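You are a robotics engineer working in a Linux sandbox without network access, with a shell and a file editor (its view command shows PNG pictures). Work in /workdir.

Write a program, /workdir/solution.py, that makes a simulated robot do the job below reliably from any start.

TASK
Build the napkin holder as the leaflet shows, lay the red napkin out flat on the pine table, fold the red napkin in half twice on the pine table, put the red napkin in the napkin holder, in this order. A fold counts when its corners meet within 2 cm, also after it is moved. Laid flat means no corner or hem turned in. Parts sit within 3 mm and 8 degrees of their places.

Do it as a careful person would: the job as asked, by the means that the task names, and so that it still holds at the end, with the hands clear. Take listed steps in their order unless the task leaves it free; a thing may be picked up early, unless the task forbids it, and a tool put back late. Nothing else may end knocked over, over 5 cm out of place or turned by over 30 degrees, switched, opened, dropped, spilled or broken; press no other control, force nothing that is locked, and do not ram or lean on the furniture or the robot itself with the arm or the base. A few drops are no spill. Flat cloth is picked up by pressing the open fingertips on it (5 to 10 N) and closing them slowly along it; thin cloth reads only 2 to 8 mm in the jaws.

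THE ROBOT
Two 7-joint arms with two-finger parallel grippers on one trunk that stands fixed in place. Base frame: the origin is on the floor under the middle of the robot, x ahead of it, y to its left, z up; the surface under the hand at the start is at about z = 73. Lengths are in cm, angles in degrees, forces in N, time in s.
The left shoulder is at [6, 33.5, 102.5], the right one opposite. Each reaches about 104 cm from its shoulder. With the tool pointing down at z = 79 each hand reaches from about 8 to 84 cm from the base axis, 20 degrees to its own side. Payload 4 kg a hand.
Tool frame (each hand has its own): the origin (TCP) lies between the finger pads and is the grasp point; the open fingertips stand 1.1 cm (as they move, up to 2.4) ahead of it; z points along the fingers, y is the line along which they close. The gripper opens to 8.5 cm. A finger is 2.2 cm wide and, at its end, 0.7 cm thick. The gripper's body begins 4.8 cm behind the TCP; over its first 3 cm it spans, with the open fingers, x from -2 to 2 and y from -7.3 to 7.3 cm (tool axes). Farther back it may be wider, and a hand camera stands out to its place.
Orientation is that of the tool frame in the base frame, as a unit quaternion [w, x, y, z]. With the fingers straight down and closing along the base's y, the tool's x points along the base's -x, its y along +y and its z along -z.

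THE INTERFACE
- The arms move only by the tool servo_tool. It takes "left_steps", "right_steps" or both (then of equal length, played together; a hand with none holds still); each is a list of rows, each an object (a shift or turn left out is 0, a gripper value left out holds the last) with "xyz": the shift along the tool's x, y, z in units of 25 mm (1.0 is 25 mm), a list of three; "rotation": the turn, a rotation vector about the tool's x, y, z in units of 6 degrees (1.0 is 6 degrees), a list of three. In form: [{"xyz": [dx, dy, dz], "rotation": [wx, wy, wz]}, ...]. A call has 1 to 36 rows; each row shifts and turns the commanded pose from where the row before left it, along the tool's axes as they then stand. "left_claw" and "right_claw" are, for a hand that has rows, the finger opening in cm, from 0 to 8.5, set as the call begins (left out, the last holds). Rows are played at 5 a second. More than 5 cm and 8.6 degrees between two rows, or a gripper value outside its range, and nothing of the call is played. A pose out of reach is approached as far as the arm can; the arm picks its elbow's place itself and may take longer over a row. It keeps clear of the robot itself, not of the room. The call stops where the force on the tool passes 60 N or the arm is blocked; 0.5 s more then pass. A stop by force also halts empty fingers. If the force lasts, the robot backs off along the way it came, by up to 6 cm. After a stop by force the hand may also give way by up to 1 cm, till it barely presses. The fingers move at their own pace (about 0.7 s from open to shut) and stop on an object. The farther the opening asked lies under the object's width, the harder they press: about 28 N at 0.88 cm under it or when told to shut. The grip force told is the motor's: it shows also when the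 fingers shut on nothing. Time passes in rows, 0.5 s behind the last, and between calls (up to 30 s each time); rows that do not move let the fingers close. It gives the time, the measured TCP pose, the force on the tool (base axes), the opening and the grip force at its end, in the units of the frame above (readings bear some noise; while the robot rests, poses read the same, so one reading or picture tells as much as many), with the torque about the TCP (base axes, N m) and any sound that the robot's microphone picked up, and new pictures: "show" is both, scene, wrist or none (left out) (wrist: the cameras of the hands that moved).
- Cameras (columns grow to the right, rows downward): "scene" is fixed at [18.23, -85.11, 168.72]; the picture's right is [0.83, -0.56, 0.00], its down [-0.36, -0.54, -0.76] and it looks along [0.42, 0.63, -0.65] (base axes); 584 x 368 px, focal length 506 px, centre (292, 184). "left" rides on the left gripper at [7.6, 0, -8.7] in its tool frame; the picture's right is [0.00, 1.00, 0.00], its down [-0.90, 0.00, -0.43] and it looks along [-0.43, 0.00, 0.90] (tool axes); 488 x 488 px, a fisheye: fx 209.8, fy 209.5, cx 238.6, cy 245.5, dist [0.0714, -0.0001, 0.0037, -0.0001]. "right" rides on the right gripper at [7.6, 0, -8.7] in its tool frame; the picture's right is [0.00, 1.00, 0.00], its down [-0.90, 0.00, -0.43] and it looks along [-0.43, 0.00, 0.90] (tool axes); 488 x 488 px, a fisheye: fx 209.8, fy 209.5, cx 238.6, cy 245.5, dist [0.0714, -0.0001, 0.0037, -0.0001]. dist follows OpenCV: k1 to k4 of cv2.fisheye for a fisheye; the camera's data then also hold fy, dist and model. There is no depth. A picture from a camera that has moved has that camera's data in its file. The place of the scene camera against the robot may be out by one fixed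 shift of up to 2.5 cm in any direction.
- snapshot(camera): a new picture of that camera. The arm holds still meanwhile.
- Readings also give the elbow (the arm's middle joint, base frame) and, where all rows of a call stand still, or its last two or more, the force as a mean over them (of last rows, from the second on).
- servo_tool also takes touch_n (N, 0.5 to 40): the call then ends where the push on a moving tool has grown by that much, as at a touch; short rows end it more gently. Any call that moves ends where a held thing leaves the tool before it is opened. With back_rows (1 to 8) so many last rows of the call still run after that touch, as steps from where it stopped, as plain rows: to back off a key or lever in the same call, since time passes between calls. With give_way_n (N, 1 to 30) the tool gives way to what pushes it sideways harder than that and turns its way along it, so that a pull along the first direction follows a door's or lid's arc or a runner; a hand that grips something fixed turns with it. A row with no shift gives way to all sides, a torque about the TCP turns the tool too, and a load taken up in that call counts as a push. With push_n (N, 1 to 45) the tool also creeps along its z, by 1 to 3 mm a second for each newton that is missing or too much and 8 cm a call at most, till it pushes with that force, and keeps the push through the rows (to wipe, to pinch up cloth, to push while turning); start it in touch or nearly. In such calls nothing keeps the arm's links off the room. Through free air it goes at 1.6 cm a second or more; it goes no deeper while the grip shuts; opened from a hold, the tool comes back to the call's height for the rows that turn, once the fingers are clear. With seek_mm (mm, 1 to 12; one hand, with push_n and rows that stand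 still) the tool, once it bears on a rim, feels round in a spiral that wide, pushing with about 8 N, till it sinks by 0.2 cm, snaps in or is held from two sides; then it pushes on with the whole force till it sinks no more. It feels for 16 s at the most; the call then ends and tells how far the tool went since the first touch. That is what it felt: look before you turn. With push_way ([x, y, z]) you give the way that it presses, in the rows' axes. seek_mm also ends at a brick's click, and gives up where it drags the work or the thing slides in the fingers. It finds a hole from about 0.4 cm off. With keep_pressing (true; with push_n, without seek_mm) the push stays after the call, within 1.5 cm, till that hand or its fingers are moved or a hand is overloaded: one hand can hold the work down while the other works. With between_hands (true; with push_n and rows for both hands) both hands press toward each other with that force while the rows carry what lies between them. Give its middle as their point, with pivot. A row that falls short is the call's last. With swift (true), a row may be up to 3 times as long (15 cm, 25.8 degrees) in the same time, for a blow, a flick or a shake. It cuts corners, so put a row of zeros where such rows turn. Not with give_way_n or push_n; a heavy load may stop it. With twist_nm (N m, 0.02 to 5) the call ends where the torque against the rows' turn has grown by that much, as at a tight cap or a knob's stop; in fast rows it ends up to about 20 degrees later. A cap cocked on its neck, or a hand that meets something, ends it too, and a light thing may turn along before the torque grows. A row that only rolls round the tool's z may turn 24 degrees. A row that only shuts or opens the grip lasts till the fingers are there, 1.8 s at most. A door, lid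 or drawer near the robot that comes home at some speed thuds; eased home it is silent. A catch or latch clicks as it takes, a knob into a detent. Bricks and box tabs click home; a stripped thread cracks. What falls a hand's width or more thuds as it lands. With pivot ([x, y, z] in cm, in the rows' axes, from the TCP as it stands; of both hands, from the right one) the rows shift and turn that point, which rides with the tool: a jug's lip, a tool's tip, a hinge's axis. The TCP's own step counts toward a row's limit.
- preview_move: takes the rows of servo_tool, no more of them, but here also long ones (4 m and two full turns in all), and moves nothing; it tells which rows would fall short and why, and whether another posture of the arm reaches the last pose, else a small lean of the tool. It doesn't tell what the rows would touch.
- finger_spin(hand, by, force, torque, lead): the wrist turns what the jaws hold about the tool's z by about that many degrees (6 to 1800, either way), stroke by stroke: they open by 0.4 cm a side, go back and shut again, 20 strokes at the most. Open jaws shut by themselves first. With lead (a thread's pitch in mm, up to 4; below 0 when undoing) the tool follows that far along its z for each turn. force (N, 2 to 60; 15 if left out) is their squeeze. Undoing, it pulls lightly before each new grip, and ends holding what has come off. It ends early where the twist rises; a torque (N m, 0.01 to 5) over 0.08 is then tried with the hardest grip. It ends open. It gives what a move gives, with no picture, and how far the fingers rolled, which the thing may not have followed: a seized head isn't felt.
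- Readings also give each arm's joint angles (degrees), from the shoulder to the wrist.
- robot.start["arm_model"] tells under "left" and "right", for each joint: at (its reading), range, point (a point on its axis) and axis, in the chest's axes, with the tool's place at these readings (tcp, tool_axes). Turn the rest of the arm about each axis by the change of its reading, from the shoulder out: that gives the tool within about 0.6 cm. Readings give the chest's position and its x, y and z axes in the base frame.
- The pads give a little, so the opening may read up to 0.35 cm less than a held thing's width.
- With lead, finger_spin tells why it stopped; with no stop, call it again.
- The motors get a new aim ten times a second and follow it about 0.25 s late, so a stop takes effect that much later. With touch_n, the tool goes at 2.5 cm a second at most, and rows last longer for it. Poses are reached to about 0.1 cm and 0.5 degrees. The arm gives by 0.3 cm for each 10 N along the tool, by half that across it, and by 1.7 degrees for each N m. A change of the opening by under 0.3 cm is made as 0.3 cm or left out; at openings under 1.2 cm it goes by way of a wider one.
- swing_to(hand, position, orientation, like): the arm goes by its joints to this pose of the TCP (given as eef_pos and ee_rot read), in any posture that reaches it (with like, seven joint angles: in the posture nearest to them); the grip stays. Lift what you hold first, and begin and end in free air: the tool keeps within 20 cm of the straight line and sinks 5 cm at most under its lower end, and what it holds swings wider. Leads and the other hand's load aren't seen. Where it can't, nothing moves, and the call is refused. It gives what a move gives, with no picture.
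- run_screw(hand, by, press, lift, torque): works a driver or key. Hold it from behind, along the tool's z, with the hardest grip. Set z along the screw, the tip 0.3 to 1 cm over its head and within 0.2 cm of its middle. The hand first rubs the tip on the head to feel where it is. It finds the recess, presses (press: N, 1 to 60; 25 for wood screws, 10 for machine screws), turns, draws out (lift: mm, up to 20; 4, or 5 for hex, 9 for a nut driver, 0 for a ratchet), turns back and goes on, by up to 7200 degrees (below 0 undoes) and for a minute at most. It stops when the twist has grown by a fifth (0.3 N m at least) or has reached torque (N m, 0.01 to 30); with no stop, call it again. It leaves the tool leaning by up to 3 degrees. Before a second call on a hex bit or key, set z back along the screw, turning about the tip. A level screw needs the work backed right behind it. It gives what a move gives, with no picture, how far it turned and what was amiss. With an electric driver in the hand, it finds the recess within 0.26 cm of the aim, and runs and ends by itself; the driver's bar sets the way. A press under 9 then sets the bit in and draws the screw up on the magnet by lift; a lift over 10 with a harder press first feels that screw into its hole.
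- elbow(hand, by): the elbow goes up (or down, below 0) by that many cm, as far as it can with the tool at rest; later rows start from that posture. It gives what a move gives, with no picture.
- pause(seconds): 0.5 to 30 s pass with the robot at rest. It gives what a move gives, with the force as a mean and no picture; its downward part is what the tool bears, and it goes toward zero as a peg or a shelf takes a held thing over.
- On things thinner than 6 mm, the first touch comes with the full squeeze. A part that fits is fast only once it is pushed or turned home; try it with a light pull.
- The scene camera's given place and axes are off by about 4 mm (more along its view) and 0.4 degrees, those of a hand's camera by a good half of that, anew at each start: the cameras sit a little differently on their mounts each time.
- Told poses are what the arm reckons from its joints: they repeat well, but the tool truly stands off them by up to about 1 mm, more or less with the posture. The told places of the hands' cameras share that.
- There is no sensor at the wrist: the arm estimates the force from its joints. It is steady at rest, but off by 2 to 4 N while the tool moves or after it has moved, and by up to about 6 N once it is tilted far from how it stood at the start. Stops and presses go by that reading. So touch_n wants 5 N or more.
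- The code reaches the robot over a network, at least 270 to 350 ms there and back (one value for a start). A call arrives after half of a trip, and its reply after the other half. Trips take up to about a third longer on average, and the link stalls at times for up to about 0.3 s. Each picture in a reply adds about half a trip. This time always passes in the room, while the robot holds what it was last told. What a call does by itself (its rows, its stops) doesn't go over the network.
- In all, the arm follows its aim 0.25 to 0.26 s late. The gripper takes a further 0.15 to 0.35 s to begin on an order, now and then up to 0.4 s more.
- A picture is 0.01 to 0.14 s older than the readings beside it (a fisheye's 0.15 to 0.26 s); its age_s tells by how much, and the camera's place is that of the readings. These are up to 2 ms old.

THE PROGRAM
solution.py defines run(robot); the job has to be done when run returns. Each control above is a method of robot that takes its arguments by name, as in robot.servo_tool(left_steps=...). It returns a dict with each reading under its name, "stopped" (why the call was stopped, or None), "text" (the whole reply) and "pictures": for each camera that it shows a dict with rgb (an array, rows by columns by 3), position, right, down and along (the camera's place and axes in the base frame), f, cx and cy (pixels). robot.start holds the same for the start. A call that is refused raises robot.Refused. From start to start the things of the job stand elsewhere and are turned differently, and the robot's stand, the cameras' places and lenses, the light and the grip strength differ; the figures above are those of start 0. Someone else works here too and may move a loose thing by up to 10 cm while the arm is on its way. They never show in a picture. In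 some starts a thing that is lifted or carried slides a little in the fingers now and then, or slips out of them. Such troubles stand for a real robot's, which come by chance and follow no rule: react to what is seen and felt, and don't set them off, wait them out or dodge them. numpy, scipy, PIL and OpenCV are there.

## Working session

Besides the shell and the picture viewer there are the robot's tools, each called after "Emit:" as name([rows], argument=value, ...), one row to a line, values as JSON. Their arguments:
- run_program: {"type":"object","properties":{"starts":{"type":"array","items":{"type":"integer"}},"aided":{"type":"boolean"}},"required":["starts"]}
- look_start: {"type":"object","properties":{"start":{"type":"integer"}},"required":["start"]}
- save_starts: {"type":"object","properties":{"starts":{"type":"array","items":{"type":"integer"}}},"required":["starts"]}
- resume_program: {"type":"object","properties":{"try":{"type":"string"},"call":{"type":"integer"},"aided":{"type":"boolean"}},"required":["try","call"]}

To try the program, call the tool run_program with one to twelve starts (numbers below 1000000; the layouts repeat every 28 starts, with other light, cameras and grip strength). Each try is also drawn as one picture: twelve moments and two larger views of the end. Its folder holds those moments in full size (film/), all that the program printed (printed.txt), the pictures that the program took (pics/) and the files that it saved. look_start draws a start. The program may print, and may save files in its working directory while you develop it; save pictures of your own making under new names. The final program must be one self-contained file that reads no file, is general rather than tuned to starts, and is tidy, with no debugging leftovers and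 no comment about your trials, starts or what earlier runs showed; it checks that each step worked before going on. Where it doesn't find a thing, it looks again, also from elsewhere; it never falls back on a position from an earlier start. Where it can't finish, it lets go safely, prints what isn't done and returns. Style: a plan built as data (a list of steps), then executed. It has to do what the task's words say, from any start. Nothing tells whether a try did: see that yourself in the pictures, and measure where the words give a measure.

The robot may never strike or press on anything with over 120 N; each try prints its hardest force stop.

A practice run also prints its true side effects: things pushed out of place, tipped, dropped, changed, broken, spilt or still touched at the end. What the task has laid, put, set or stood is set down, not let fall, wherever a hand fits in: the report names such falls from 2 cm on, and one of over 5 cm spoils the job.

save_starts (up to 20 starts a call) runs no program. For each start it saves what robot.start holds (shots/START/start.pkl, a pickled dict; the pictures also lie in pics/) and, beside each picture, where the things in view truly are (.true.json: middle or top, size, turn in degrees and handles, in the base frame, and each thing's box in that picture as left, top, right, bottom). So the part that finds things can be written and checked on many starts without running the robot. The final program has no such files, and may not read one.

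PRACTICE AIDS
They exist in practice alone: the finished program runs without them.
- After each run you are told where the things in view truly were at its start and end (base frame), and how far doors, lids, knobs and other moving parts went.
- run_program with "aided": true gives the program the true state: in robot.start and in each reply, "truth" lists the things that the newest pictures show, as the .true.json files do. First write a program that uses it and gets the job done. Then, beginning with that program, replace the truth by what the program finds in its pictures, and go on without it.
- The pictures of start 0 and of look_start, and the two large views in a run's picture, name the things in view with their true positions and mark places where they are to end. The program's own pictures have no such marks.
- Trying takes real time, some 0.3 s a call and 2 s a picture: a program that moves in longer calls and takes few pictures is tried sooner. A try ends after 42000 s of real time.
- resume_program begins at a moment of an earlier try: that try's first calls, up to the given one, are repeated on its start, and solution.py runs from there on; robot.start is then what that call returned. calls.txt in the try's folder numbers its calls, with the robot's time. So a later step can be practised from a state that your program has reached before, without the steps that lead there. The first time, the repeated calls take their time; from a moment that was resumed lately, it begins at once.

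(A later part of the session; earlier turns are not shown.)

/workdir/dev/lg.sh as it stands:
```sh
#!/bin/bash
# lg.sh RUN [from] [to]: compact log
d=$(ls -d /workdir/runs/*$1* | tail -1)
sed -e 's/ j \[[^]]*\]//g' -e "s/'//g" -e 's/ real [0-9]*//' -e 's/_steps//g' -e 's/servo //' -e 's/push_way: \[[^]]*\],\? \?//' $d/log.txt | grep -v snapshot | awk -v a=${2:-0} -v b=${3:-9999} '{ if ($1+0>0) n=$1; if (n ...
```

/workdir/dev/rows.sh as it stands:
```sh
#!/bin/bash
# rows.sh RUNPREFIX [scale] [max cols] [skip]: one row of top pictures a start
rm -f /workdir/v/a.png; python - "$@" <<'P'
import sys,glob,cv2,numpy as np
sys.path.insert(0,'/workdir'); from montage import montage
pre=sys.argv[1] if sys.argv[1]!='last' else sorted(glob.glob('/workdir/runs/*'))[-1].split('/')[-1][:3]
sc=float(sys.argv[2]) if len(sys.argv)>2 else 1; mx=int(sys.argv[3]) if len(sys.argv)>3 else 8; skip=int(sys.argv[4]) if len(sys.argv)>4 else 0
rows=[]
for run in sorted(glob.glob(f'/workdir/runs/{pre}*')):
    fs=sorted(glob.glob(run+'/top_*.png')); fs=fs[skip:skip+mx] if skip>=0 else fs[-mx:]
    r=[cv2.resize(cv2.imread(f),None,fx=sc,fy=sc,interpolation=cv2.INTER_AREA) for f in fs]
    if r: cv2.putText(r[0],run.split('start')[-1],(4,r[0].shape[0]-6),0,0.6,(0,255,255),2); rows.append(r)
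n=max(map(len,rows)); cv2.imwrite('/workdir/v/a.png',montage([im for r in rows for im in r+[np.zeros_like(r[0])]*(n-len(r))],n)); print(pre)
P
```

Emit:
run_program(starts=[2,7,22,25], aided=true)

```text
start 2: the program crashed; ended at 98 s after 49 calls; force stops 0; side effects: none; picture: runs/024_start2/film.png
truly, at the start (base frame, cm): napkin holder middle [66.6, -3.2, 75.0], turned -95.0 degrees; long picket fence middle [68.8, -38.4, 75.1], turned 155.0 degrees; long picket fence middle [72.0, -26.5, 76.3], turned -95.0 degrees; long picket fence middle [62.9, -23.1, 76.3], turned -149.0 degrees; turned green tree middle [76.7, -29.4, 77.4], turned 173.0 degrees; turned green tree middle [58.9, -40.7, 74.3], turned -136.0 degrees; turned green tree middle [54.4, -19.4, 77.4], turned -122.0 degrees; turned green tree middle [54.9, -27.3, 77.4], turned 177.0 degrees; red napkin middle [85.5, 27.2, 74.5], its own corners [[88.8, 30.2, 73.1], [92.7, 23.7, 73.5], [87.0, 14.4, 73.2], [76.0, 36.8, 73.1]], 35% lying open; pine table top [62.4, -24.5, 73.0], turned -95.0 degrees; napkin holder top [66.6, -3.2, 75.8], turned -95.0 degrees; brown project board middle [65.9, -11.4, 73.6], turned -95.0 degrees
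truly, at the end (base frame, cm): napkin holder middle [66.6, -3.2, 75.0], turned -95.0 degrees; long picket fence middle [68.8, -38.4, 75.1], turned 155.0 degrees; long picket fence middle [72.0, -26.5, 76.3], turned -95.0 degrees; long picket fence middle [62.9, -23.1, 76.3], turned -149.0 degrees; turned green tree middle [76.7, -29.4, 77.4], turned 173.0 degrees; turned green tree middle [58.9, -40.7, 74.3], turned -136.0 degrees; turned green tree middle [54.4, -19.4, 77.4], turned -122.0 degrees; turned green tree middle [54.9, -27.3, 77.4], turned 177.0 degrees; red napkin middle [52.8, 35.1, 73.1], its own corners [[38.0, 50.6, 74.2], [68.6, 49.2, 73.1], [68.3, 20.3, 73.1], [37.2, 20.0, 73.1]], 96% lying open; pine table top [62.4, -24.5, 73.0], turned -95.0 degrees; napkin holder top [66.6, -3.2, 75.8], turned -95.0 degrees; brown project board middle [65.9, -11.4, 73.6], turned -95.0 degrees
Traceback (most recent call last):
  File "solution.py", line 9, in run
    s.spread_once(sp); sp=s.look()
                          ~~~~~~^^
  File "/workdir/src/i_cloth.py", line 124, in look
    raise Trouble("the napkin isn't to be seen")
<run_path>.Trouble: the napkin isn't to be seen

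start 7: the program crashed; ended at 87 s after 44 calls; force stops 0; side effects: none; picture: runs/024_start7/film.png
truly, at the start (base frame, cm): napkin holder middle [65.4, -14.5, 75.0], turned -97.0 degrees; long picket fence middle [58.1, -49.6, 73.6], turned 20.0 degrees; long picket fence middle [67.6, -40.7, 76.3], turned 112.0 degrees; long picket fence middle [74.4, -41.9, 76.3], turned 63.0 degrees; turned green tree middle [61.0, -34.4, 77.4], turned -56.0 degrees; turned green tree middle [59.7, -40.2, 77.4], turned -69.0 degrees; turned green tree middle [54.5, -34.1, 77.4], turned -164.0 degrees; turned green tree middle [47.8, -22.8, 76.2], turned -117.0 degrees; red napkin middle [76.7, 23.4, 74.6], its own corners [[79.9, 24.8, 73.1], [81.3, 17.2, 73.1], [73.6, 13.2, 73.1], [72.3, 35.4, 73.1]], 31% lying open; pine table top [60.5, -33.8, 73.0], turned -96.0 degrees; napkin holder top [65.4, -14.5, 75.8], turned -97.0 degrees; brown project board middle [64.5, -22.7, 73.6], turned -97.0 degrees
truly, at the end (base frame, cm): napkin holder middle [65.4, -14.5, 75.0], turned -97.0 degrees; long picket fence middle [58.1, -49.6, 73.6], turned 20.0 degrees; long picket fence middle [67.6, -40.7, 76.3], turned 112.0 degrees; long picket fence middle [74.4, -41.9, 76.3], turned 63.0 degrees; turned green tree middle [61.0, -34.4, 77.4], turned -56.0 degrees; turned green tree middle [59.7, -40.2, 77.4], turned -69.0 degrees; turned green tree middle [54.5, -34.1, 77.4], turned -164.0 degrees; turned green tree middle [47.8, -22.8, 76.2], turned -117.0 degrees; red napkin middle [42.2, 21.6, 73.4], its own corners [[61.5, 29.3, 73.1], [48.8, 2.4, 73.1], [33.3, 10.3, 73.1], [34.0, 40.8, 73.1]], 76% lying open; pine table top [60.5, -33.8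, 73.0], turned -96.0 degrees; napkin holder top [65.4, -14.5, 75.8], turned -97.0 degrees; brown project board middle [64.5, -22.7, 73.6], turned -97.0 degrees
Traceback (most recent call last):
  File "solution.py", line 9, in run
    s.spread_once(sp); sp=s.look()
                          ~~~~~~^^
  File "/workdir/src/i_cloth.py", line 124, in look
    raise Trouble("the napkin isn't to be seen")
<run_path>.Trouble: the napkin isn't to be seen

start 22: the program crashed; ended at 93 s after 49 calls; force stops 0; side effects: none; picture: runs/024_start22/film.png
truly, at the start (base frame, cm): napkin holder middle [72.1, -11.5, 75.0], turned -94.0 degrees; long picket fence middle [66.9, -38.8, 76.3], turned 118.0 degrees; long picket fence middle [78.9, -30.6, 76.3], turned -1.0 degrees; long picket fence middle [76.9, -46.9, 73.6], turned 162.0 degrees; turned green tree middle [73.8, -35.1, 77.4], turned -111.0 degrees; turned green tree middle [66.1, -46.8, 76.2], turned 56.0 degrees; turned green tree middle [54.0, -23.2, 76.2], turned 72.0 degrees; turned green tree middle [50.8, -31.0, 76.2], turned -42.0 degrees; red napkin middle [88.5, 22.4, 74.4], its own corners [[91.2, 25.4, 73.0], [95.7, 18.2, 73.4], [91.0, 9.9, 73.3], [78.3, 32.1, 73.2]], 34% lying open; pine table top [67.3, -32.5, 73.0], turned -94.0 degrees; napkin holder top [72.1, -11.5, 75.8], turned -94.0 degrees; brown project board middle [71.4, -19.8, 73.6], turned -94.0 degrees
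truly, at the end (base frame, cm): napkin holder middle [72.1, -11.5, 75.0], turned -94.0 degrees; long picket fence middle [66.9, -38.8, 76.3], turned 118.0 degrees; long picket fence middle [78.9, -30.6, 76.3], turned -1.0 degrees; long picket fence middle [76.9, -46.9, 73.6], turned 162.0 degrees; turned green tree middle [73.8, -35.1, 77.4], turned -111.0 degrees; turned green tree middle [66.1, -46.8, 76.2], turned 56.0 degrees; turned green tree middle [54.0, -23.2, 76.2], turned 72.0 degrees; turned green tree middle [50.8, -31.0, 76.2], turned -42.0 degrees; red napkin middle [53.8, 27.6, 73.1], its own corners [[69.9, 41.9, 74.0], [67.6, 10.8, 73.1], [36.7, 14.7, 73.4], [39.6, 43.4, 73.1]], 96% lying open; pine table top [67.3, -32.5, 73.0], turned -94.0 degrees; napkin holder top [72.1, -11.5, 75.8], turned -94.0 degrees; brown project board middle [71.4, -19.8, 73.6], turned -94.0 degrees
Traceback (most recent call last):
  File "solution.py", line 9, in run
    s.spread_once(sp); sp=s.look()
                          ~~~~~~^^
  File "/workdir/src/i_cloth.py", line 124, in look
    raise Trouble("the napkin isn't to be seen")
<run_path>.Trouble: the napkin isn't to be seen

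start 25: the program crashed; ended at 101 s after 49 calls; force stops 0; side effects: none; picture: runs/024_start25/film.png
truly, at the start (base frame, cm): napkin holder middle [63.3, -0.6, 75.0], turned -87.0 degrees; long picket fence middle [73.6, -23.9, 76.3], turned 28.0 degrees; long picket fence middle [60.3, -22.9, 76.3], turned 100.0 degrees; long picket fence middle [66.5, -23.2, 76.3], turned -87.0 degrees; turned green tree middle [70.1, -38.4, 74.3], turned -170.0 degrees; turned green tree middle [61.2, -36.3, 76.2], turned 165.0 degrees; turned green tree middle [54.5, -19.2, 77.4], turned -30.0 degrees; turned green tree middle [45.9, -25.3, 76.2], turned 12.0 degrees; red napkin middle [67.9, 32.5, 74.5], its own corners [[70.3, 36.4, 73.1], [75.3, 29.3, 73.4], [72.6, 20.1, 73.1], [56.8, 39.3, 73.1]], 34% lying open; pine table top [61.2, -22.0, 73.0], turned -87.0 degrees; napkin holder top [63.3, -0.6, 75.8], turned -87.0 degrees; brown project board middle [63.7, -8.8, 73.6], turned -87.0 degrees
truly, at the end (base frame, cm): napkin holder middle [63.3, -0.6, 75.0], turned -87.0 degrees; long picket fence middle [73.6, -23.9, 76.3], turned 28.0 degrees; long picket fence middle [60.3, -22.9, 76.3], turned 100.0 degrees; long picket fence middle [66.5, -23.2, 76.3], turned -87.0 degrees; turned green tree middle [70.1, -38.4, 74.3], turned -170.0 degrees; turned green tree middle [61.2, -36.3, 76.2], turned 165.0 degrees; turned green tree middle [54.5, -19.2, 77.4], turned -30.0 degrees; turned green tree middle [45.9, -25.3, 76.2], turned 12.0 degrees; red napkin middle [46.0, 34.8, 73.2], its own corners [[29.1, 47.5, 74.5], [58.3, 51.4, 73.3], [63.1, 22.2, 74.4], [33.5, 17.6, 73.1]], 94% lying open; pine table top [61.2, -22.0,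 73.0], turned -87.0 degrees; napkin holder top [63.3, -0.6, 75.8], turned -87.0 degrees; brown project board middle [63.7, -8.8, 73.6], turned -87.0 degrees
Traceback (most recent call last):
  File "solution.py", line 9, in run
    s.spread_once(sp); sp=s.look()
                          ~~~~~~^^
  File "/workdir/src/i_cloth.py", line 124, in look
    raise Trouble("the napkin isn't to be seen")
<run_path>.Trouble: the napkin isn't to be seen
```

```bash
cd /workdir; cat src/g_build.py
```

```text
# ---------------------------------------------------------------- building the holder

PARK = {"left": (np.array([45.0, 45.0, 102.0]), attitude(10, 10, 10)),
        "right": (np.array([48.0, -35.0, 100.0]), attitude(0, 10, 0))}
LEAFLET_FOOT = 16.3
TABLE_FRONT = -40.5
CARRY_FOOT = 83.0
PLAIN_MATCH = 0.62


def sheet(frame, xs, ys, height):
    """Points, a centimetre apart, on a surface given in a holder's axes."""
    x, y = (values.ravel() for values in np.meshgrid(np.arange(xs[0], xs[1] + 1), np.arange(ys[0], ys[1] + 1)))
    return np.c_[x, y, height(x) + 0 * x] @ turn(UP, frame.yaw).T + at(frame.middle, 0)


class Builder:
    """Finds the base and the loose parts with the right hand's camera and sets the parts in their sockets."""
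    hand = "right"

    def __init__(self, rig):
        self.rig = rig
        self.holder = self.frame = self.lost_at = None
        self.loose, self.filled, self.mistaken = [], [], []

    def goal(self, socket, holder=None):
        shape, holder = FENCE if socket in SLOTS else TREE, holder or self.holder
        yaw = holder.yaw + (90 if socket == "back" else 0)
        return Part(shape, holder.socket(socket) - SOCKET_DEPTH * UP, turn(UP, yaw))

    def seated(self, holder=None):
        return [self.goal(socket, holder) for socket in self.filled]

    def others(self, part=None):
        return [other for other in self.loose if other is not part] + self.seated()

    def on_holder(self, part, margin=0.0):
        return np.abs(self.holder.local(part.middle)).max() < HOLDER_HALF + margin

    # ---- looking

    def refit(self, views, holder, held=(), **options):
        """The base's refined place and how well it fits, leaving out what parts hide of it."""
        parts = [*self.loose, *self.seated(holder), *held]
        return fit_holder([hide(view, parts) if parts else view for view in views], holder, self.filled, **options)

    def find_holder(self):
        """Finds the base; the first time, opposite views of it also correct the camera's mount."""
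        calibrate = self.frame is None
        for spot in ((63, -16), (63, 4), (50, -30), (75, -10), (45, -5)):
            first = self.rig.look_down(self.hand, at(spot, 107))
            holder, share = self.refit([first], search_holder(first, spot, 26, self.filled))
            if share < 0.35:
                continue
            out = bearing(self.hand, holder.middle)
            stands = ((0, -5, -90), (-2, 4, 90)) if calibrate else ((-10, -4, 0),)
            views = [self.rig.look_down(self.hand, holder.point(x, y, 100), out + yaw) for x, y, yaw in stands]
            holder, share = self.refit([first, *views], holder, calibrate=calibrate)
            dbg('find holder', round(share, 2))
            if share > 0.45:
                self.rig.mounts[self.hand] = first.mount
                self.holder, self.frame = holder, self.frame or holder
                return
        raise Trouble("the holder's base isn't to be seen")

    def socket_is_there(self, socket, grip, spin):
        """Refines the base's place from a look at the socket, past the part that is held just above the base."""
        goal = self.goal(socket).spun(spin)
        p, R = grip.tool(goal)
        way = [(self.rig.place(self.hand) + 1.2 * UP, R)]
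        way += [(p - 3.2 * toward(split_attitude(R)[0]) + 2 * UP, R)] if goal.shape is TREE else []
        self.rig.follow({self.hand: way}, step=1.2)
        view = self.rig.view(self.hand)
        judged = [socket] if goal.shape is TREE else EDGE_NAMES
        holder, share = self.refit([view], self.holder, [grip.part(goal.shape, *view.tool)], judged=judged)
        dbg('holder', np.round(np.r_[holder.middle - self.holder.middle, holder.yaw - self.holder.yaw], 2), round(share, 2))
        if share > 0.45:
            self.holder = holder
        return share > 0.45

    def table_only(self, view):
        pixels = np.stack(np.indices(view.clear.shape)[::-1], -1)
        spots = self.frame.local(view.on_level(pixels, TABLE_Z))
        view.clear[(spots[..., 0] > LEAFLET_FOOT) & (np.abs(spots[..., 1] + 9) < 24) | (spots[..., 0] < TABLE_FRONT)] = 0
        return view

    def survey(self, shape):
        """Looks for all loose parts, from other and other places till one of this shape is plainly among them."""
        grid = Grid(self.frame.point(-10, -18), 40, 0.4)
        spots = self.frame.local(grid.points(0))
        allowed = (spots[..., 0] > TABLE_FRONT) & (spots[..., 0] < LEAFLET_FOOT + 1)
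        rounds = [((6, -20), (-4, -34), (-16, -16)), ((-12, -6), (4, 4), (-18, 10)),
                  ((-26, -22), (-26, -42), (-8, -50)), ((8, -34), (8, -48), (-6, -26))]
        if self.lost_at is not None:
            rounds.insert(0, self.frame.local(self.lost_at) + ((2, -8), (-12, -4), (-3, 8)))
        self.lost_at, best = None, (0.0, [])
        for places in rounds:
            views = [self.rig.look_down(self.hand, self.frame.point(*place, 102), claw=WIDE) for place in places]
            self.loose = []
            holder, share = self.refit(views, search_holder(views[0], self.holder.middle, 12, self.filled))
            self.holder = holder if share > 0.5 else self.holder
            views = [self.table_only(view) for view in views]
            for kind, sockets in ((TREE, HOLES), (FENCE, SLOTS)):
                wanted = len(set(sockets) - set(self.filled))
                parts = find_parts(views, kind, grid, allowed, self.others()) if wanted else []
                self.loose += [part for part in parts
                               if all(norm(part.middle - spot) > 2 for spot in self.mistaken)][:wanted]
            dbg('survey', *[cmp(part, SPY.truth) for part in self.loose] if SPY.truth else [round(part.match, 2) for part in self.loose])
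            match = max((part.match for part in self.loose if part.shape is shape), default=0.0)
            best = max(best, (match, self.loose), key=lambda found: found[0])
            if match > PLAIN_MATCH:
                break
        self.loose = best[1]
        if not self.loose:
            raise Trouble(f"no loose {shape.name} is to be seen")

    def two_views(self, p, R):
        """Pictures from beside and from behind a tool pose, where the hand then stays."""
        behind = p - 8 * R[:, 2] - 2 * R[:, 0]
        behind[2] = max(behind[2], 85.5)
        beside = min((behind + 9 * side * R[:, 1] for side in (-1, 1)), key=lambda q: stretch(self.hand, q, R))
        views = []
        for spot in (at(beside, behind[2]), behind):
            self.rig.travel(self.hand, spot, R, height=86.0, claw=WIDE)
            views.append(self.table_only(self.rig.view(self.hand)))
        return views

    def stands_in(self, views, socket):
        """Whether the pictures show a part upright in the socket."""
        goal = self.goal(socket)
        others = [other for other in self.others() if norm(other.foot - goal.foot) > 1]
        level = fit_part(views, goal, others, LEVEL_WAYS, (2.0, 1.0))
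        free = fit_part(views, level, others, blurs=(2.0, 1.0))
        dbg('stands', socket, np.round(level.foot - goal.foot, 2), round(level.match, 2), round(free.tilt), round(free.match, 2))
        tipped = free.tilt > 9 and free.match > level.match + goal.shape.doubt
        return norm(level.foot - goal.foot) < 0.7 and level.match > (0.3 if goal.shape is FENCE else 0.6) and not tipped

    # ---- choosing how to hold a part

    def obstacles(self, part=None):
        """Points on the other parts, the base, the board under it and the leaflet behind it."""
        return np.concatenate([other.points(other.shape.corners) for other in self.others(part)] + [
            sheet(self.holder, (-13, 13), (-13, 13), lambda x: HOLDER_TOP),
            sheet(self.frame, (-15, 15), (-31, 14), lambda x: SUPPORTS[1]),
            sheet(self.frame, (17, 35), (-31, 13), lambda x: TABLE_Z + 1.37 * (x - LEAFLET_FOOT))])

    def best_pick(self, part, grip, opening, obstacles, spins=(0,), most_tilt=0, hand=hand):
        """The easiest of the ways to have the hand on a part with this grip, or None if none is in reach."""
        obstacles = obstacles[np.linalg.norm(obstacles - part.middle, axis=1) < 25]
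        picks = []
        for spin in spins:
            for tilt in sorted(range(-most_tilt, most_tilt + 1), key=abs):
                pick = Pick(part, grip, opening, spin, tilt)
                p, R = pick.tool(part)
                if reachable(hand, p + 2 * UP, R):
                    room = min(gripper_gaps((obstacles - p - lift * UP) @ R, gripper_boxes(opening)).min(initial=9)
                               for lift in (0, 1.5, 3))
                    roll = abs(wrap(split_attitude(R)[0] - bearing(hand, p)))
                    pick.cost = abs(tilt) / 2 + roll / 90 + 30 * max(0.15 - room, 0) - min(room, 1.5)
                    picks.append(pick)
                    break
        return cheapest(picks)

    def plan_fit(self, parts, socket):
        """How to take one of these upright parts, and how the hand then stands at the socket."""
        goal, plans = self.goal(socket), []
        spins, may_tilt = ((0, 180), 1) if goal.shape is FENCE else (range(0, 360, 15), 0)
        for lean in (0, 10, 20, 30, 40):
            grip = upright_grip(goal.shape, lean)
            end = self.best_pick(goal, grip, grip.width + 1.2, self.obstacles(), spins, 12 * may_tilt)
            for part, more in itertools.product(parts if end else (), (2.4, 1.4)):
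                pick = self.best_pick(part, grip, grip.width + more, self.obstacles(part), spins, 24 * may_tilt)
                if pick:
                    plans.append((pick.cost + 2 * end.cost + (lean / 20) ** 2 / 2 - more / 2, pick, end))
        if not plans:
            raise Trouble(f"no {goal.shape.name} can be brought to the {socket} socket")
        return min(plans, key=lambda plan: plan[0])[1:]

    # ---- handling

    def take(self, pick):
        """Looks closely, grips the part and lifts it. Gives the grip, or None if the part isn't in the hand."""
        rig, hand, expected = self.rig, self.hand, pick.part
        views = self.two_views(*pick.tool(expected))
        supports = (HOLDER_TOP - SOCKET_DEPTH, HOLDER_TOP) if self.on_holder(expected, 0.5) else SUPPORTS[:2]
        part = like(settle(views, expected, self.others(expected), supports), expected)
        dbg('close', cmp(part, SPY.truth) if SPY.truth else part.match)
        self.loose.remove(expected)
        if part.match < 0.55:
            self.mistaken.append(expected.middle)
            self.loose = []
            return None
        if norm(part.middle - expected.middle) > 1.5 or norm(rotation_vector(part.axes @ expected.axes.T)) > 20:
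            self.loose.append(part)
            return None
        p, R = pick.tool(part)
        rig.move(hand, drawn_in(hand, p + 3.6 * UP, R), R, claw=pick.opening, step=1.5)
        rig.follow({hand: [(p + 2 * UP, R), (p, R)]}, step=0.6, touch_n=8)
        if norm(rig.place(hand) - p) < 0.4:
            rig.stay([hand], 5, claw=0)
        if pick.grip.holds(rig.opening(hand)):
            here, now = rig.pose(hand)
            grip = Grip(pick.grip.point + (here - p) @ now * (1, 0, 1) @ pick.grip.axes.T, pick.grip.axes,
                        rig.opening(hand))
            rig.follow({hand: [(here + 2 * UP, now), (drawn_in(hand, here + 6 * UP, now), now)]}, step=2)
            if grip.holds(rig.opening(hand)):
                return grip
        self.lose(hand, pick.opening)
        return None

    def lose(self, hand, opening):
        """Opens a hand that has lost its part, and has the parts looked for from there."""
        self.loose, self.lost_at = [], self.rig.place(hand)
        self.let_go(hand, opening)

    def let_go(self, hand, opening):
        self.rig.stay([hand], 4, claw=min(opening, WIDE))
        p, R = self.rig.pose(hand)
        clear = p - 2.5 * R[:, 2] + UP
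        self.rig.follow({hand: [(drawn_in(hand, clear, R), R), (drawn_in(hand, clear + 4 * UP, R), R)]}, step=2)

    def bring_down(self, hand, grip, p, R, high=True):
        """Carries the held part to a pose till it bears on something; tells whether it is still held."""
        if high:
            self.rig.travel(hand, p + 4.5 * UP, R, height=p[2] + CARRY_FOOT - HOLDER_TOP)
        else:
            self.rig.travel(hand, p + 1.5 * UP, R, height=p[2] + 1.5)
        if grip.holds(self.rig.opening(hand)):
            self.rig.follow({hand: [(p + 0.9 * UP, R), (p + 0.45 * UP, R), (p + 0.1 * UP, R)]}, step=0.6, touch_n=8)
        return grip.holds(self.rig.opening(hand))

    def level(self, grip, socket, spin, high):
        """Presses the held part flat on the base beside its socket, which undoes any slide in the fingers."""
        rig, hand, goal = self.rig, self.hand, self.goal(socket)
        inward = unit(self.holder.point(0, 0, goal.foot[2]) - goal.foot) * (6.0 if goal.shape is FENCE else 3.6)
        p, R = grip.tool(goal.spun(spin).moved(inward + SOCKET_DEPTH * UP))
        if not self.bring_down(hand, grip, p, R, high):
            return None
        rig.stay([hand], 4, push_n=12, push_way=(-UP @ R).tolist())
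        rise = rig.place(hand)[2] - p[2]
        dbg('level rise', round(rise, 2))
        if not grip.holds(rig.opening(hand)):
            return None
        return Grip(grip.point + UP * np.clip(rise, -0.6, 1.2), grip.axes, grip.width)

    def insert(self, grip, socket, end):
        """Sets the held part into its socket and lets go; tells whether it went all the way down."""
        rig, hand, high = self.rig, self.hand, True
        for offset in (0.0, 0.0, 0.3, -0.3):
            width, grip = grip.width, self.level(grip, socket, end.spin, high)
            if grip is None:
                self.lose(hand, width + 1.2)
                return False
            high = not self.socket_is_there(socket, grip, end.spin)
            if high:
                self.find_holder()
                continue
            goal = self.goal(socket).spun(end.spin)
            goal = goal.moved(offset * goal.axes[:, 0])
            ways = [edge_first(goal, grip, side, abs(end.tilt)) for side in (-1, 1)]
            way = min(ways, key=lambda way: stretch(hand, *way[0]))
            rig.follow({hand: [(way[0][0] + 0.7 * UP, way[0][1]), way[0]]}, step=1.5)
            stopped = rig.follow({hand: way[1:]}, step=0.4, swivel=4, touch_n=15)
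            if not stopped:
                rig.stay([hand], 3, push_n=8, push_way=(-UP @ way[-1][1]).tolist())
            dbg('inserted', np.round(rig.place(hand) - way[-1][0], 2), stopped)
            home = not stopped and abs(rig.place(hand)[2] - way[-1][0][2]) < 0.25
            if home or not grip.holds(rig.opening(hand)):
                (self.let_go if home else self.lose)(hand, width + 1.2)
                return home
            rig.shift(hand, 1.5 * UP, step=0.5)
        self.set_down(hand, grip, end.part.shape)
        return False

    def set_down(self, hand, grip, shape, poses=None):
        """Puts the held part on the base's free middle, upright unless other poses are given."""
        spots = [self.holder.point(x, y) for x, y in ((0, 0), (-4, 4), (-4, -4), (-8, 0))]
        poses = poses or [Part(shape, spot, np.eye(3)) for spot in spots]
        spins = range(0, 360, 15) if poses[0].tilt < 45 else (0,)
        pick = cheapest(self.best_pick(pose, grip, grip.width + 1.5, self.obstacles(), spins, hand=hand) for pose in poses)
        if pick is None:
            raise Trouble(f"there is no place in reach to set the {shape.name} down")
        p, R = pick.tool(pick.part)
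        if self.bring_down(hand, grip, p, R):
            self.rig.stay([hand], 4, push_n=8, push_way=(-UP @ R).tolist())
            self.loose.append(replace(pick.part.spun(pick.spin), match=1.0))
            self.let_go(hand, grip.width + 2.5)
        else:
            self.lose(hand, grip.width + 2.5)

    def stand_tree(self, part):
        """Takes a lying tree from its tip's side and stands it up, or first lays it so that this can be done."""
        def pick_of(tree, lean, facing=0):
            return self.best_pick(tree, lying_tree_grip(tree, lean, facing), 5.6, self.obstacles(part))

        pick = cheapest(pick_of(part, lean) for lean in (0, -20, -35) if part.tilt + lean < 72)
        directly = pick is not None and pick.cost < 3
        if not directly:
            pick = cheapest(pick_of(part, lean, facing) for lean in (-15, 0, 15, 30) for facing in (0, 180))
        if pick is None:
            raise Trouble("a lying tree is out of reach")
        dbg('stand tree', directly, pick.cost)
        grip = self.take(pick)
        if grip is not None:
            laid = [resting(TREE, 104, yaw, self.holder.point(-5, 0), HOLDER_TOP) for yaw in range(0, 360, 15)]
            laid = [like(tree, part.moved(0, UP * heading(tree.axes[:, 2]) - UP * heading(part.axes[:, 2])))
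                    for tree in laid if (again := pick_of(tree, -35)) and again.cost < 1]
            self.set_down(self.hand, grip, TREE, None if directly else laid)

    def stand_fence(self, part):
        """Lifts a lying fence by its edges and hands it to the other hand, which stands it up."""
        rig, giver, taker = self.rig, self.hand, OTHER[self.hand]
        picks = []
        for end, facing, lean, opening in itertools.product((1, -1), (1, -1), (0, 10, -10, 20, -20), (6.0, 5.2)):
            pick = self.best_pick(part, lying_fence_grip(part, end, facing, lean), opening, self.obstacles(part))
            if pick and self.meeting(pick.grip):
                pick.cost += abs(lean) / 10 + self.meeting(pick.grip)[0] - opening / 2
                picks.append(pick)
        if not picks:
            raise Trouble("a lying fence is out of reach")
        grip = self.take(cheapest(picks))
        if grip is None:
            return
        _, fence, second = self.meeting(grip) or self.meeting(cheapest(picks).grip)
        p, R = second.tool(fence)
        rig.travel(giver, *grip.tool(fence), height=90)
        fence = grip.part(FENCE, *rig.pose(giver))
        p, R = second.tool(fence)
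        rig.travel(taker, p - 8 * R[:, 2], R, height=96, claw=3.0)
        stopped = rig.move(taker, p, R, step=0.6, touch_n=8)
        if not stopped and grip.holds(rig.opening(giver)):
            rig.stay([taker], 5, claw=0)
        if second.holds(rig.opening(taker)):
            rig.stay([giver], 4, claw=6.5)
            here, now = rig.pose(giver)
            rig.follow({giver: [(here - 8 * now[:, 2], now), PARK[giver]]})
            self.set_down(taker, second, FENCE)
            rig.travel(taker, *PARK[taker], height=92)
            return
        self.let_go(taker, 3.0)
        rig.travel(taker, *PARK[taker], height=96)
        self.set_down(giver, grip, FENCE, [resting(FENCE, tilt, yaw, self.holder.middle, HOLDER_TOP)
                                           for tilt in (97 * np.sign(-grip.axes[1, 2]),) for yaw in range(0, 360, 15)])

    def meeting(self, grip):
        """The cost and the fence's pose at which the hands can best meet on it, and the second hand's grip."""
        first = upright_grip(FENCE, 30, along=-1.6)
        spin = turn(UP, 0 if grip.point[0] > 0 else 180)
        second = Grip(spin @ first.point, spin @ first.axes, first.width)
        meetings = []
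        for yaw, roll in itertools.product(range(0, 360, 20), (-75, -60, -45, 45, 60, 75)):
            fence = Part(FENCE, self.holder.point(-6, 0, 88) * (1, 0.5, 1), turn(UP, yaw) @ turn((1, 0, 0), roll))
            tools = {self.hand: grip.tool(fence), OTHER[self.hand]: second.tool(fence)}
            apart = wrist_of(*tools["left"])[1] - wrist_of(*tools["right"])[1]
            if apart > 20 and all(reachable(hand, p, R, 68) and R[2, 2] < -0.2 and R[2, 0] > -0.4
                                  for hand, (p, R) in tools.items()):
                rolls = [abs(wrap(split_attitude(R)[0] - bearing(hand, p))) for hand, (p, R) in tools.items()]
                meetings.append((max(rolls) / 60 - apart / 20, fence, second))
        return min(meetings, key=lambda meeting: meeting[0], default=None)

    def fill(self, socket):
        """Sets a part in the socket, looking for the parts anew whenever something goes amiss."""
        shape = self.goal(socket).shape
        for _ in range(12):
            if not any(part.shape is shape for part in self.loose):
                self.survey(shape)
            parts = [part for part in self.loose if part.shape is shape]
            parts = [part for part in parts if part.match > PLAIN_MATCH] or parts
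            parts = [part for part in parts if self.on_holder(part)] or parts
            upright = [part for part in parts if part.tilt < 45]
            if not upright:
                (self.stand_fence if shape is FENCE else self.stand_tree)(parts[0])
                continue
            pick, end = self.plan_fit(upright, socket)
            dbg(socket, 'lean', round(norm(split_attitude(pick.grip.axes)[1])), round(pick.opening, 1), pick.spin, pick.tilt, end.spin, end.tilt)
            grip = self.take(pick)
            if grip is None:
                continue
            if self.insert(grip, socket, end):
                views = self.two_views(*grip.tool(self.goal(socket).spun(end.spin)))
                self.holder = self.refit(views, self.holder, [self.goal(socket)])[0]
                if self.stands_in(views, socket):
                    self.filled.append(socket)
                    self.mistaken = []
                    return
                self.loose, self.lost_at = [], self.holder.socket(socket)
        raise Trouble(f"no {shape.name} goes into the {socket} socket")


def cheapest(picks):
    return min(filter(None, picks), key=lambda pick: pick.cost, default=None)
```

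```bash
cd /workdir; dev/rows.sh last 0.6 7; for s in 2 7 22 25; do echo == $s; dev/lg.sh 024_start$s | grep '>>' | cut -c1-200 | head -7; done; dev/lg.sh 024_start2 | tail -22
```

```text
024
== 2
   >> look [[70.3, 36.4, 73.1], [75.3, 29.3, 73.4], [72.6, 20.1, 73.1], [56.8, 39.3, 73.1]] 0.34 top 77.8 sides 8.7 9.6 24.9 13.8 diag 16.5 21.0
   >> look [[59.2, 39.4, 73.1], [67.8, 33.5, 73.1], [44.4, 15.2, 73.1], [31.1, 42.7, 73.1]] 0.65 top 75.9 sides 10.4 29.7 30.5 28.3 diag 28.4 37.8
   >> pair 5.56 5.56 [([63.5, 33.5], 1.66), ([45.5, 19.2], 2.01)] -1.0 False
   >> taut at 21.5 [0.2, 0.16]
   >> look [[29.1, 47.5, 74.5], [58.3, 51.4, 73.3], [63.1, 22.2, 74.4], [33.5, 17.6, 73.1]] 0.94 top 74.9 sides 29.5 29.6 30.0 30.3 diag 42.4 41.9
   >> look [[29.1, 47.5, 74.5], [58.3, 51.4, 73.3], [63.1, 22.2, 74.4], [33.5, 17.6, 73.1]] 0.94 top 74.9 sides 29.5 29.6 30.0 30.3 diag 42.4 41.9
   >> look [[29.1, 47.5, 74.5], [58.3, 51.4, 73.3], [63.1, 22.2, 74.4], [33.5, 17.6, 73.1]] 0.94 top 74.9 sides 29.5 29.6 30.0 30.3 diag 42.4 41.9
== 7
   >> look [[79.9, 24.8, 73.1], [81.3, 17.2, 73.1], [73.6, 13.2, 73.1], [72.3, 35.4, 73.1]] 0.31 top 78.1 sides 7.7 8.7 22.2 13.0 diag 13.2 20.3
   >> look [[79.9, 24.8, 73.1], [81.3, 17.2, 73.1], [73.6, 13.2, 73.1], [72.3, 35.4, 73.1]] 0.31 top 78.1 sides 7.7 8.7 22.2 13.0 diag 13.2 20.3
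   >> pair 3.02 3.06 [([73.2, 31.7], 1.78), ([74.4, 17.6], 0.71)] 1.0 False
   >> taut at 25.2 [0.2, 0.2]
   >> look [[61.5, 29.3, 73.1], [48.8, 2.4, 73.1], [33.3, 10.3, 73.1], [34.0, 40.8, 73.1]] 0.76 top 75.3 sides 29.7 17.4 30.5 29.8 diag 34.0 41.2
   >> look [[61.5, 29.3, 73.1], [48.8, 2.4, 73.1], [33.3, 10.3, 73.1], [34.0, 40.8, 73.1]] 0.76 top 75.3 sides 29.7 17.4 30.5 29.8 diag 34.0 41.2
   >> look [[61.5, 29.3, 73.1], [48.8, 2.4, 73.1], [33.3, 10.3, 73.1], [34.0, 40.8, 73.1]] 0.76 top 75.3 sides 29.7 17.4 30.5 29.8 diag 34.0 41.2
== 22
   >> look [[91.2, 25.4, 73.0], [95.7, 18.2, 73.4], [91.0, 9.9, 73.3], [78.3, 32.1, 73.2]] 0.34 top 77.7 sides 8.5 9.5 25.6 14.5 diag 15.5 22.3
   >> look [[71.8, 33.4, 73.1], [83.9, 26.3, 73.1], [59.2, 7.9, 73.4], [44.1, 35.2, 73.2]] 0.75 top 76.1 sides 14.0 30.8 31.2 27.8 diag 28.4 40.8
   >> pair 7.08 7.08 [([46.4, 33.0], 1.79), ([59.3, 11.1], 1.55)] 1.0 True
   >> taut at 24.5 [0.2, 0.2]
   >> look [[69.9, 41.9, 74.0], [67.6, 10.8, 73.1], [36.7, 14.7, 73.4], [39.6, 43.4, 73.1]] 0.96 top 74.0 sides 31.2 31.1 28.8 30.4 diag 42.9 43.0
   >> look [[69.9, 41.9, 74.0], [67.6, 10.8, 73.1], [36.7, 14.7, 73.4], [39.6, 43.4, 73.1]] 0.96 top 74.0 sides 31.2 31.1 28.8 30.4 diag 42.9 43.0
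   >> look [[69.9, 41.9, 74.0], [67.6, 10.8, 73.1], [36.7, 14.7, 73.4], [39.6, 43.4, 73.1]] 0.96 top 74.0 sides 31.2 31.1 28.8 30.4 diag 42.9 43.0
== 25
   >> look [[70.3, 36.4, 73.1], [75.3, 29.3, 73.4], [72.6, 20.1, 73.1], [56.8, 39.3, 73.1]] 0.34 top 77.8 sides 8.7 9.6 24.9 13.8 diag 16.5 21.0
   >> look [[59.2, 39.4, 73.1], [67.8, 33.5, 73.1], [44.4, 15.2, 73.1], [31.1, 42.7, 73.1]] 0.65 top 75.9 sides 10.4 29.7 30.5 28.3 diag 28.4 37.8
   >> pair 5.56 5.56 [([63.5, 33.5], 1.66), ([45.5, 19.2], 2.01)] -1.0 False
   >> taut at 21.5 [0.2, 0.16]
   >> look [[29.1, 47.5, 74.5], [58.3, 51.4, 73.3], [63.1, 22.2, 74.4], [33.5, 17.6, 73.1]] 0.94 top 74.9 sides 29.5 29.6 30.0 30.3 diag 42.4 41.9
   >> look [[29.1, 47.5, 74.5], [58.3, 51.4, 73.3], [63.1, 22.2, 74.4], [33.5, 17.6, 73.1]] 0.94 top 74.9 sides 29.5 29.6 30.0 30.3 diag 42.4 41.9
   >> look [[29.1, 47.5, 74.5], [58.3, 51.4, 73.3], [63.1, 22.2, 74.4], [33.5, 17.6, 73.1]] 0.94 top 74.9 sides 29.5 29.6 30.0 30.3 diag 42.4 41.9
28 {left: 29, right: 29} t 71.0  | l [56.83, 46.83, 75.89] w 0.2 g 31.8 F [-0.1, -0.6, 1.6] | r [58.02, 25.51, 76.2] w 0.16 g 31.7 F [0.2, 1.4, 3.0]
29 {push_n: 5.0, left: 4} t 72.7  | l [56.88, 46.86, 75.6] w 0.2 g 31.7 F [-0.8, 0.5, 3.6]
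30 {push_n: 5.0, left: 4, left_claw: 3.5} t 74.7  | l [56.89, 46.87, 75.47] w 3.48 g 0.0 F [-1.2, -0.1, 5.0]
31 {left: 4} t 76.6  | l [56.87, 46.87, 83.34] w 3.48 g 0.0 F [-0.5, 0.1, 0.5]
32 {push_n: 5.0, right: 4} t 78.2  | r [57.99, 25.53, 76.03] w 0.16 g 32.5 F [0.0, 0.1, 2.5]
33 {push_n: 5.0, right: 4, right_claw: 3.5} t 80.5  | r [58.06, 25.52, 75.64] w 3.56 g 0.4 F [0.2, 0.4, 4.8]
34 {right: 4} t 82.1  | r [57.99, 25.51, 83.52] w 3.56 g 0.1 F [0.7, 0.4, 2.4]
35 {right: 13} t 86.3  | r [39.66, -5.8, 98.0] w 3.56 g 0.2 F [-2.2, 2.2, -0.7]
36 {left: 9, left_claw: 8.5} t 89.1  | l [37.16, 35.15, 100.21] w 8.52 g 0.1 F [0.4, -1.0, 1.5]
   >> look [[29.1, 47.5, 74.5], [58.3, 51.4, 73.3], [63.1, 22.2, 74.4], [33.5, 17.6, 73.1]] 0.94 top 74.9 sides 29.5 29.6 30.0 30.3 diag 42.4 41.9
38 {left: 2, left_claw: 8.5} t 91.3  | l [43.14, 34.63, 100.17] w 8.52 g 0.2 F [-0.2, -0.8, 1.1]
   >> look [[29.1, 47.5, 74.5], [58.3, 51.4, 73.3], [63.1, 22.2, 74.4], [33.5, 17.6, 73.1]] 0.94 top 74.9 sides 29.5 29.6 30.0 30.3 diag 42.4 41.9
40 {left: 1, left_claw: 8.5} t 93.1  | l [43.25, 34.66, 100.21] w 8.52 g 0.1 F [-0.2, -0.2, 0.9]
   >> look [[29.1, 47.5, 74.5], [58.3, 51.4, 73.3], [63.1, 22.2, 74.4], [33.5, 17.6, 73.1]] 0.94 top 74.9 sides 29.5 29.6 30.0 30.3 diag 42.4 41.9
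42 {left: 1, left_claw: 8.5} t 95.0  | l [43.3, 34.77, 100.19] w 8.52 g 0.1 F [0.0, -0.3, 1.3]
   >> look [[29.1, 47.5, 74.5], [58.3, 51.4, 73.3], [63.1, 22.2, 74.4], [33.5, 17.6, 73.1]] 0.94 top 74.9 sides 29.5 29.6 30.0 30.3 diag 42.4 41.9
44 {left: 1, left_claw: 8.5} t 96.9  | l [43.23, 34.55, 100.11] w 8.52 g 0.1 F [-0.4, 0.4, 1.5]
   >> look [[29.1, 47.5, 74.5], [58.3, 51.4, 73.3], [63.1, 22.2, 74.4], [33.5, 17.6, 73.1]] 0.94 top 74.9 sides 29.5 29.6 30.0 30.3 diag 42.4 41.9
46 {left: 1, left_claw: 8.5} t 98.8  | l [43.27, 34.68, 100.22] w 8.52 g 0.2 F [0.4, 0.2, 1.9]
   >> look [[29.1, 47.5, 74.5], [58.3, 51.4, 73.3], [63.1, 22.2, 74.4], [33.5, 17.6, 73.1]] 0.94 top 74.9 sides 29.5 29.6 30.0 30.3 diag 42.4 41.9
48 {left: 1, left_claw: 8.5} t 100.7  | l [43.28, 34.67, 100.23] w 8.52 g 0.0 F [0.4, 0.2, 1.8]
   >> look [[29.1, 47.5, 74.5], [58.3, 51.4, 73.3], [63.1, 22.2, 74.4], [33.5, 17.6, 73.1]] 0.94 top 74.9 sides 29.5 29.6 30.0 30.3 diag 42.4 41.9
```

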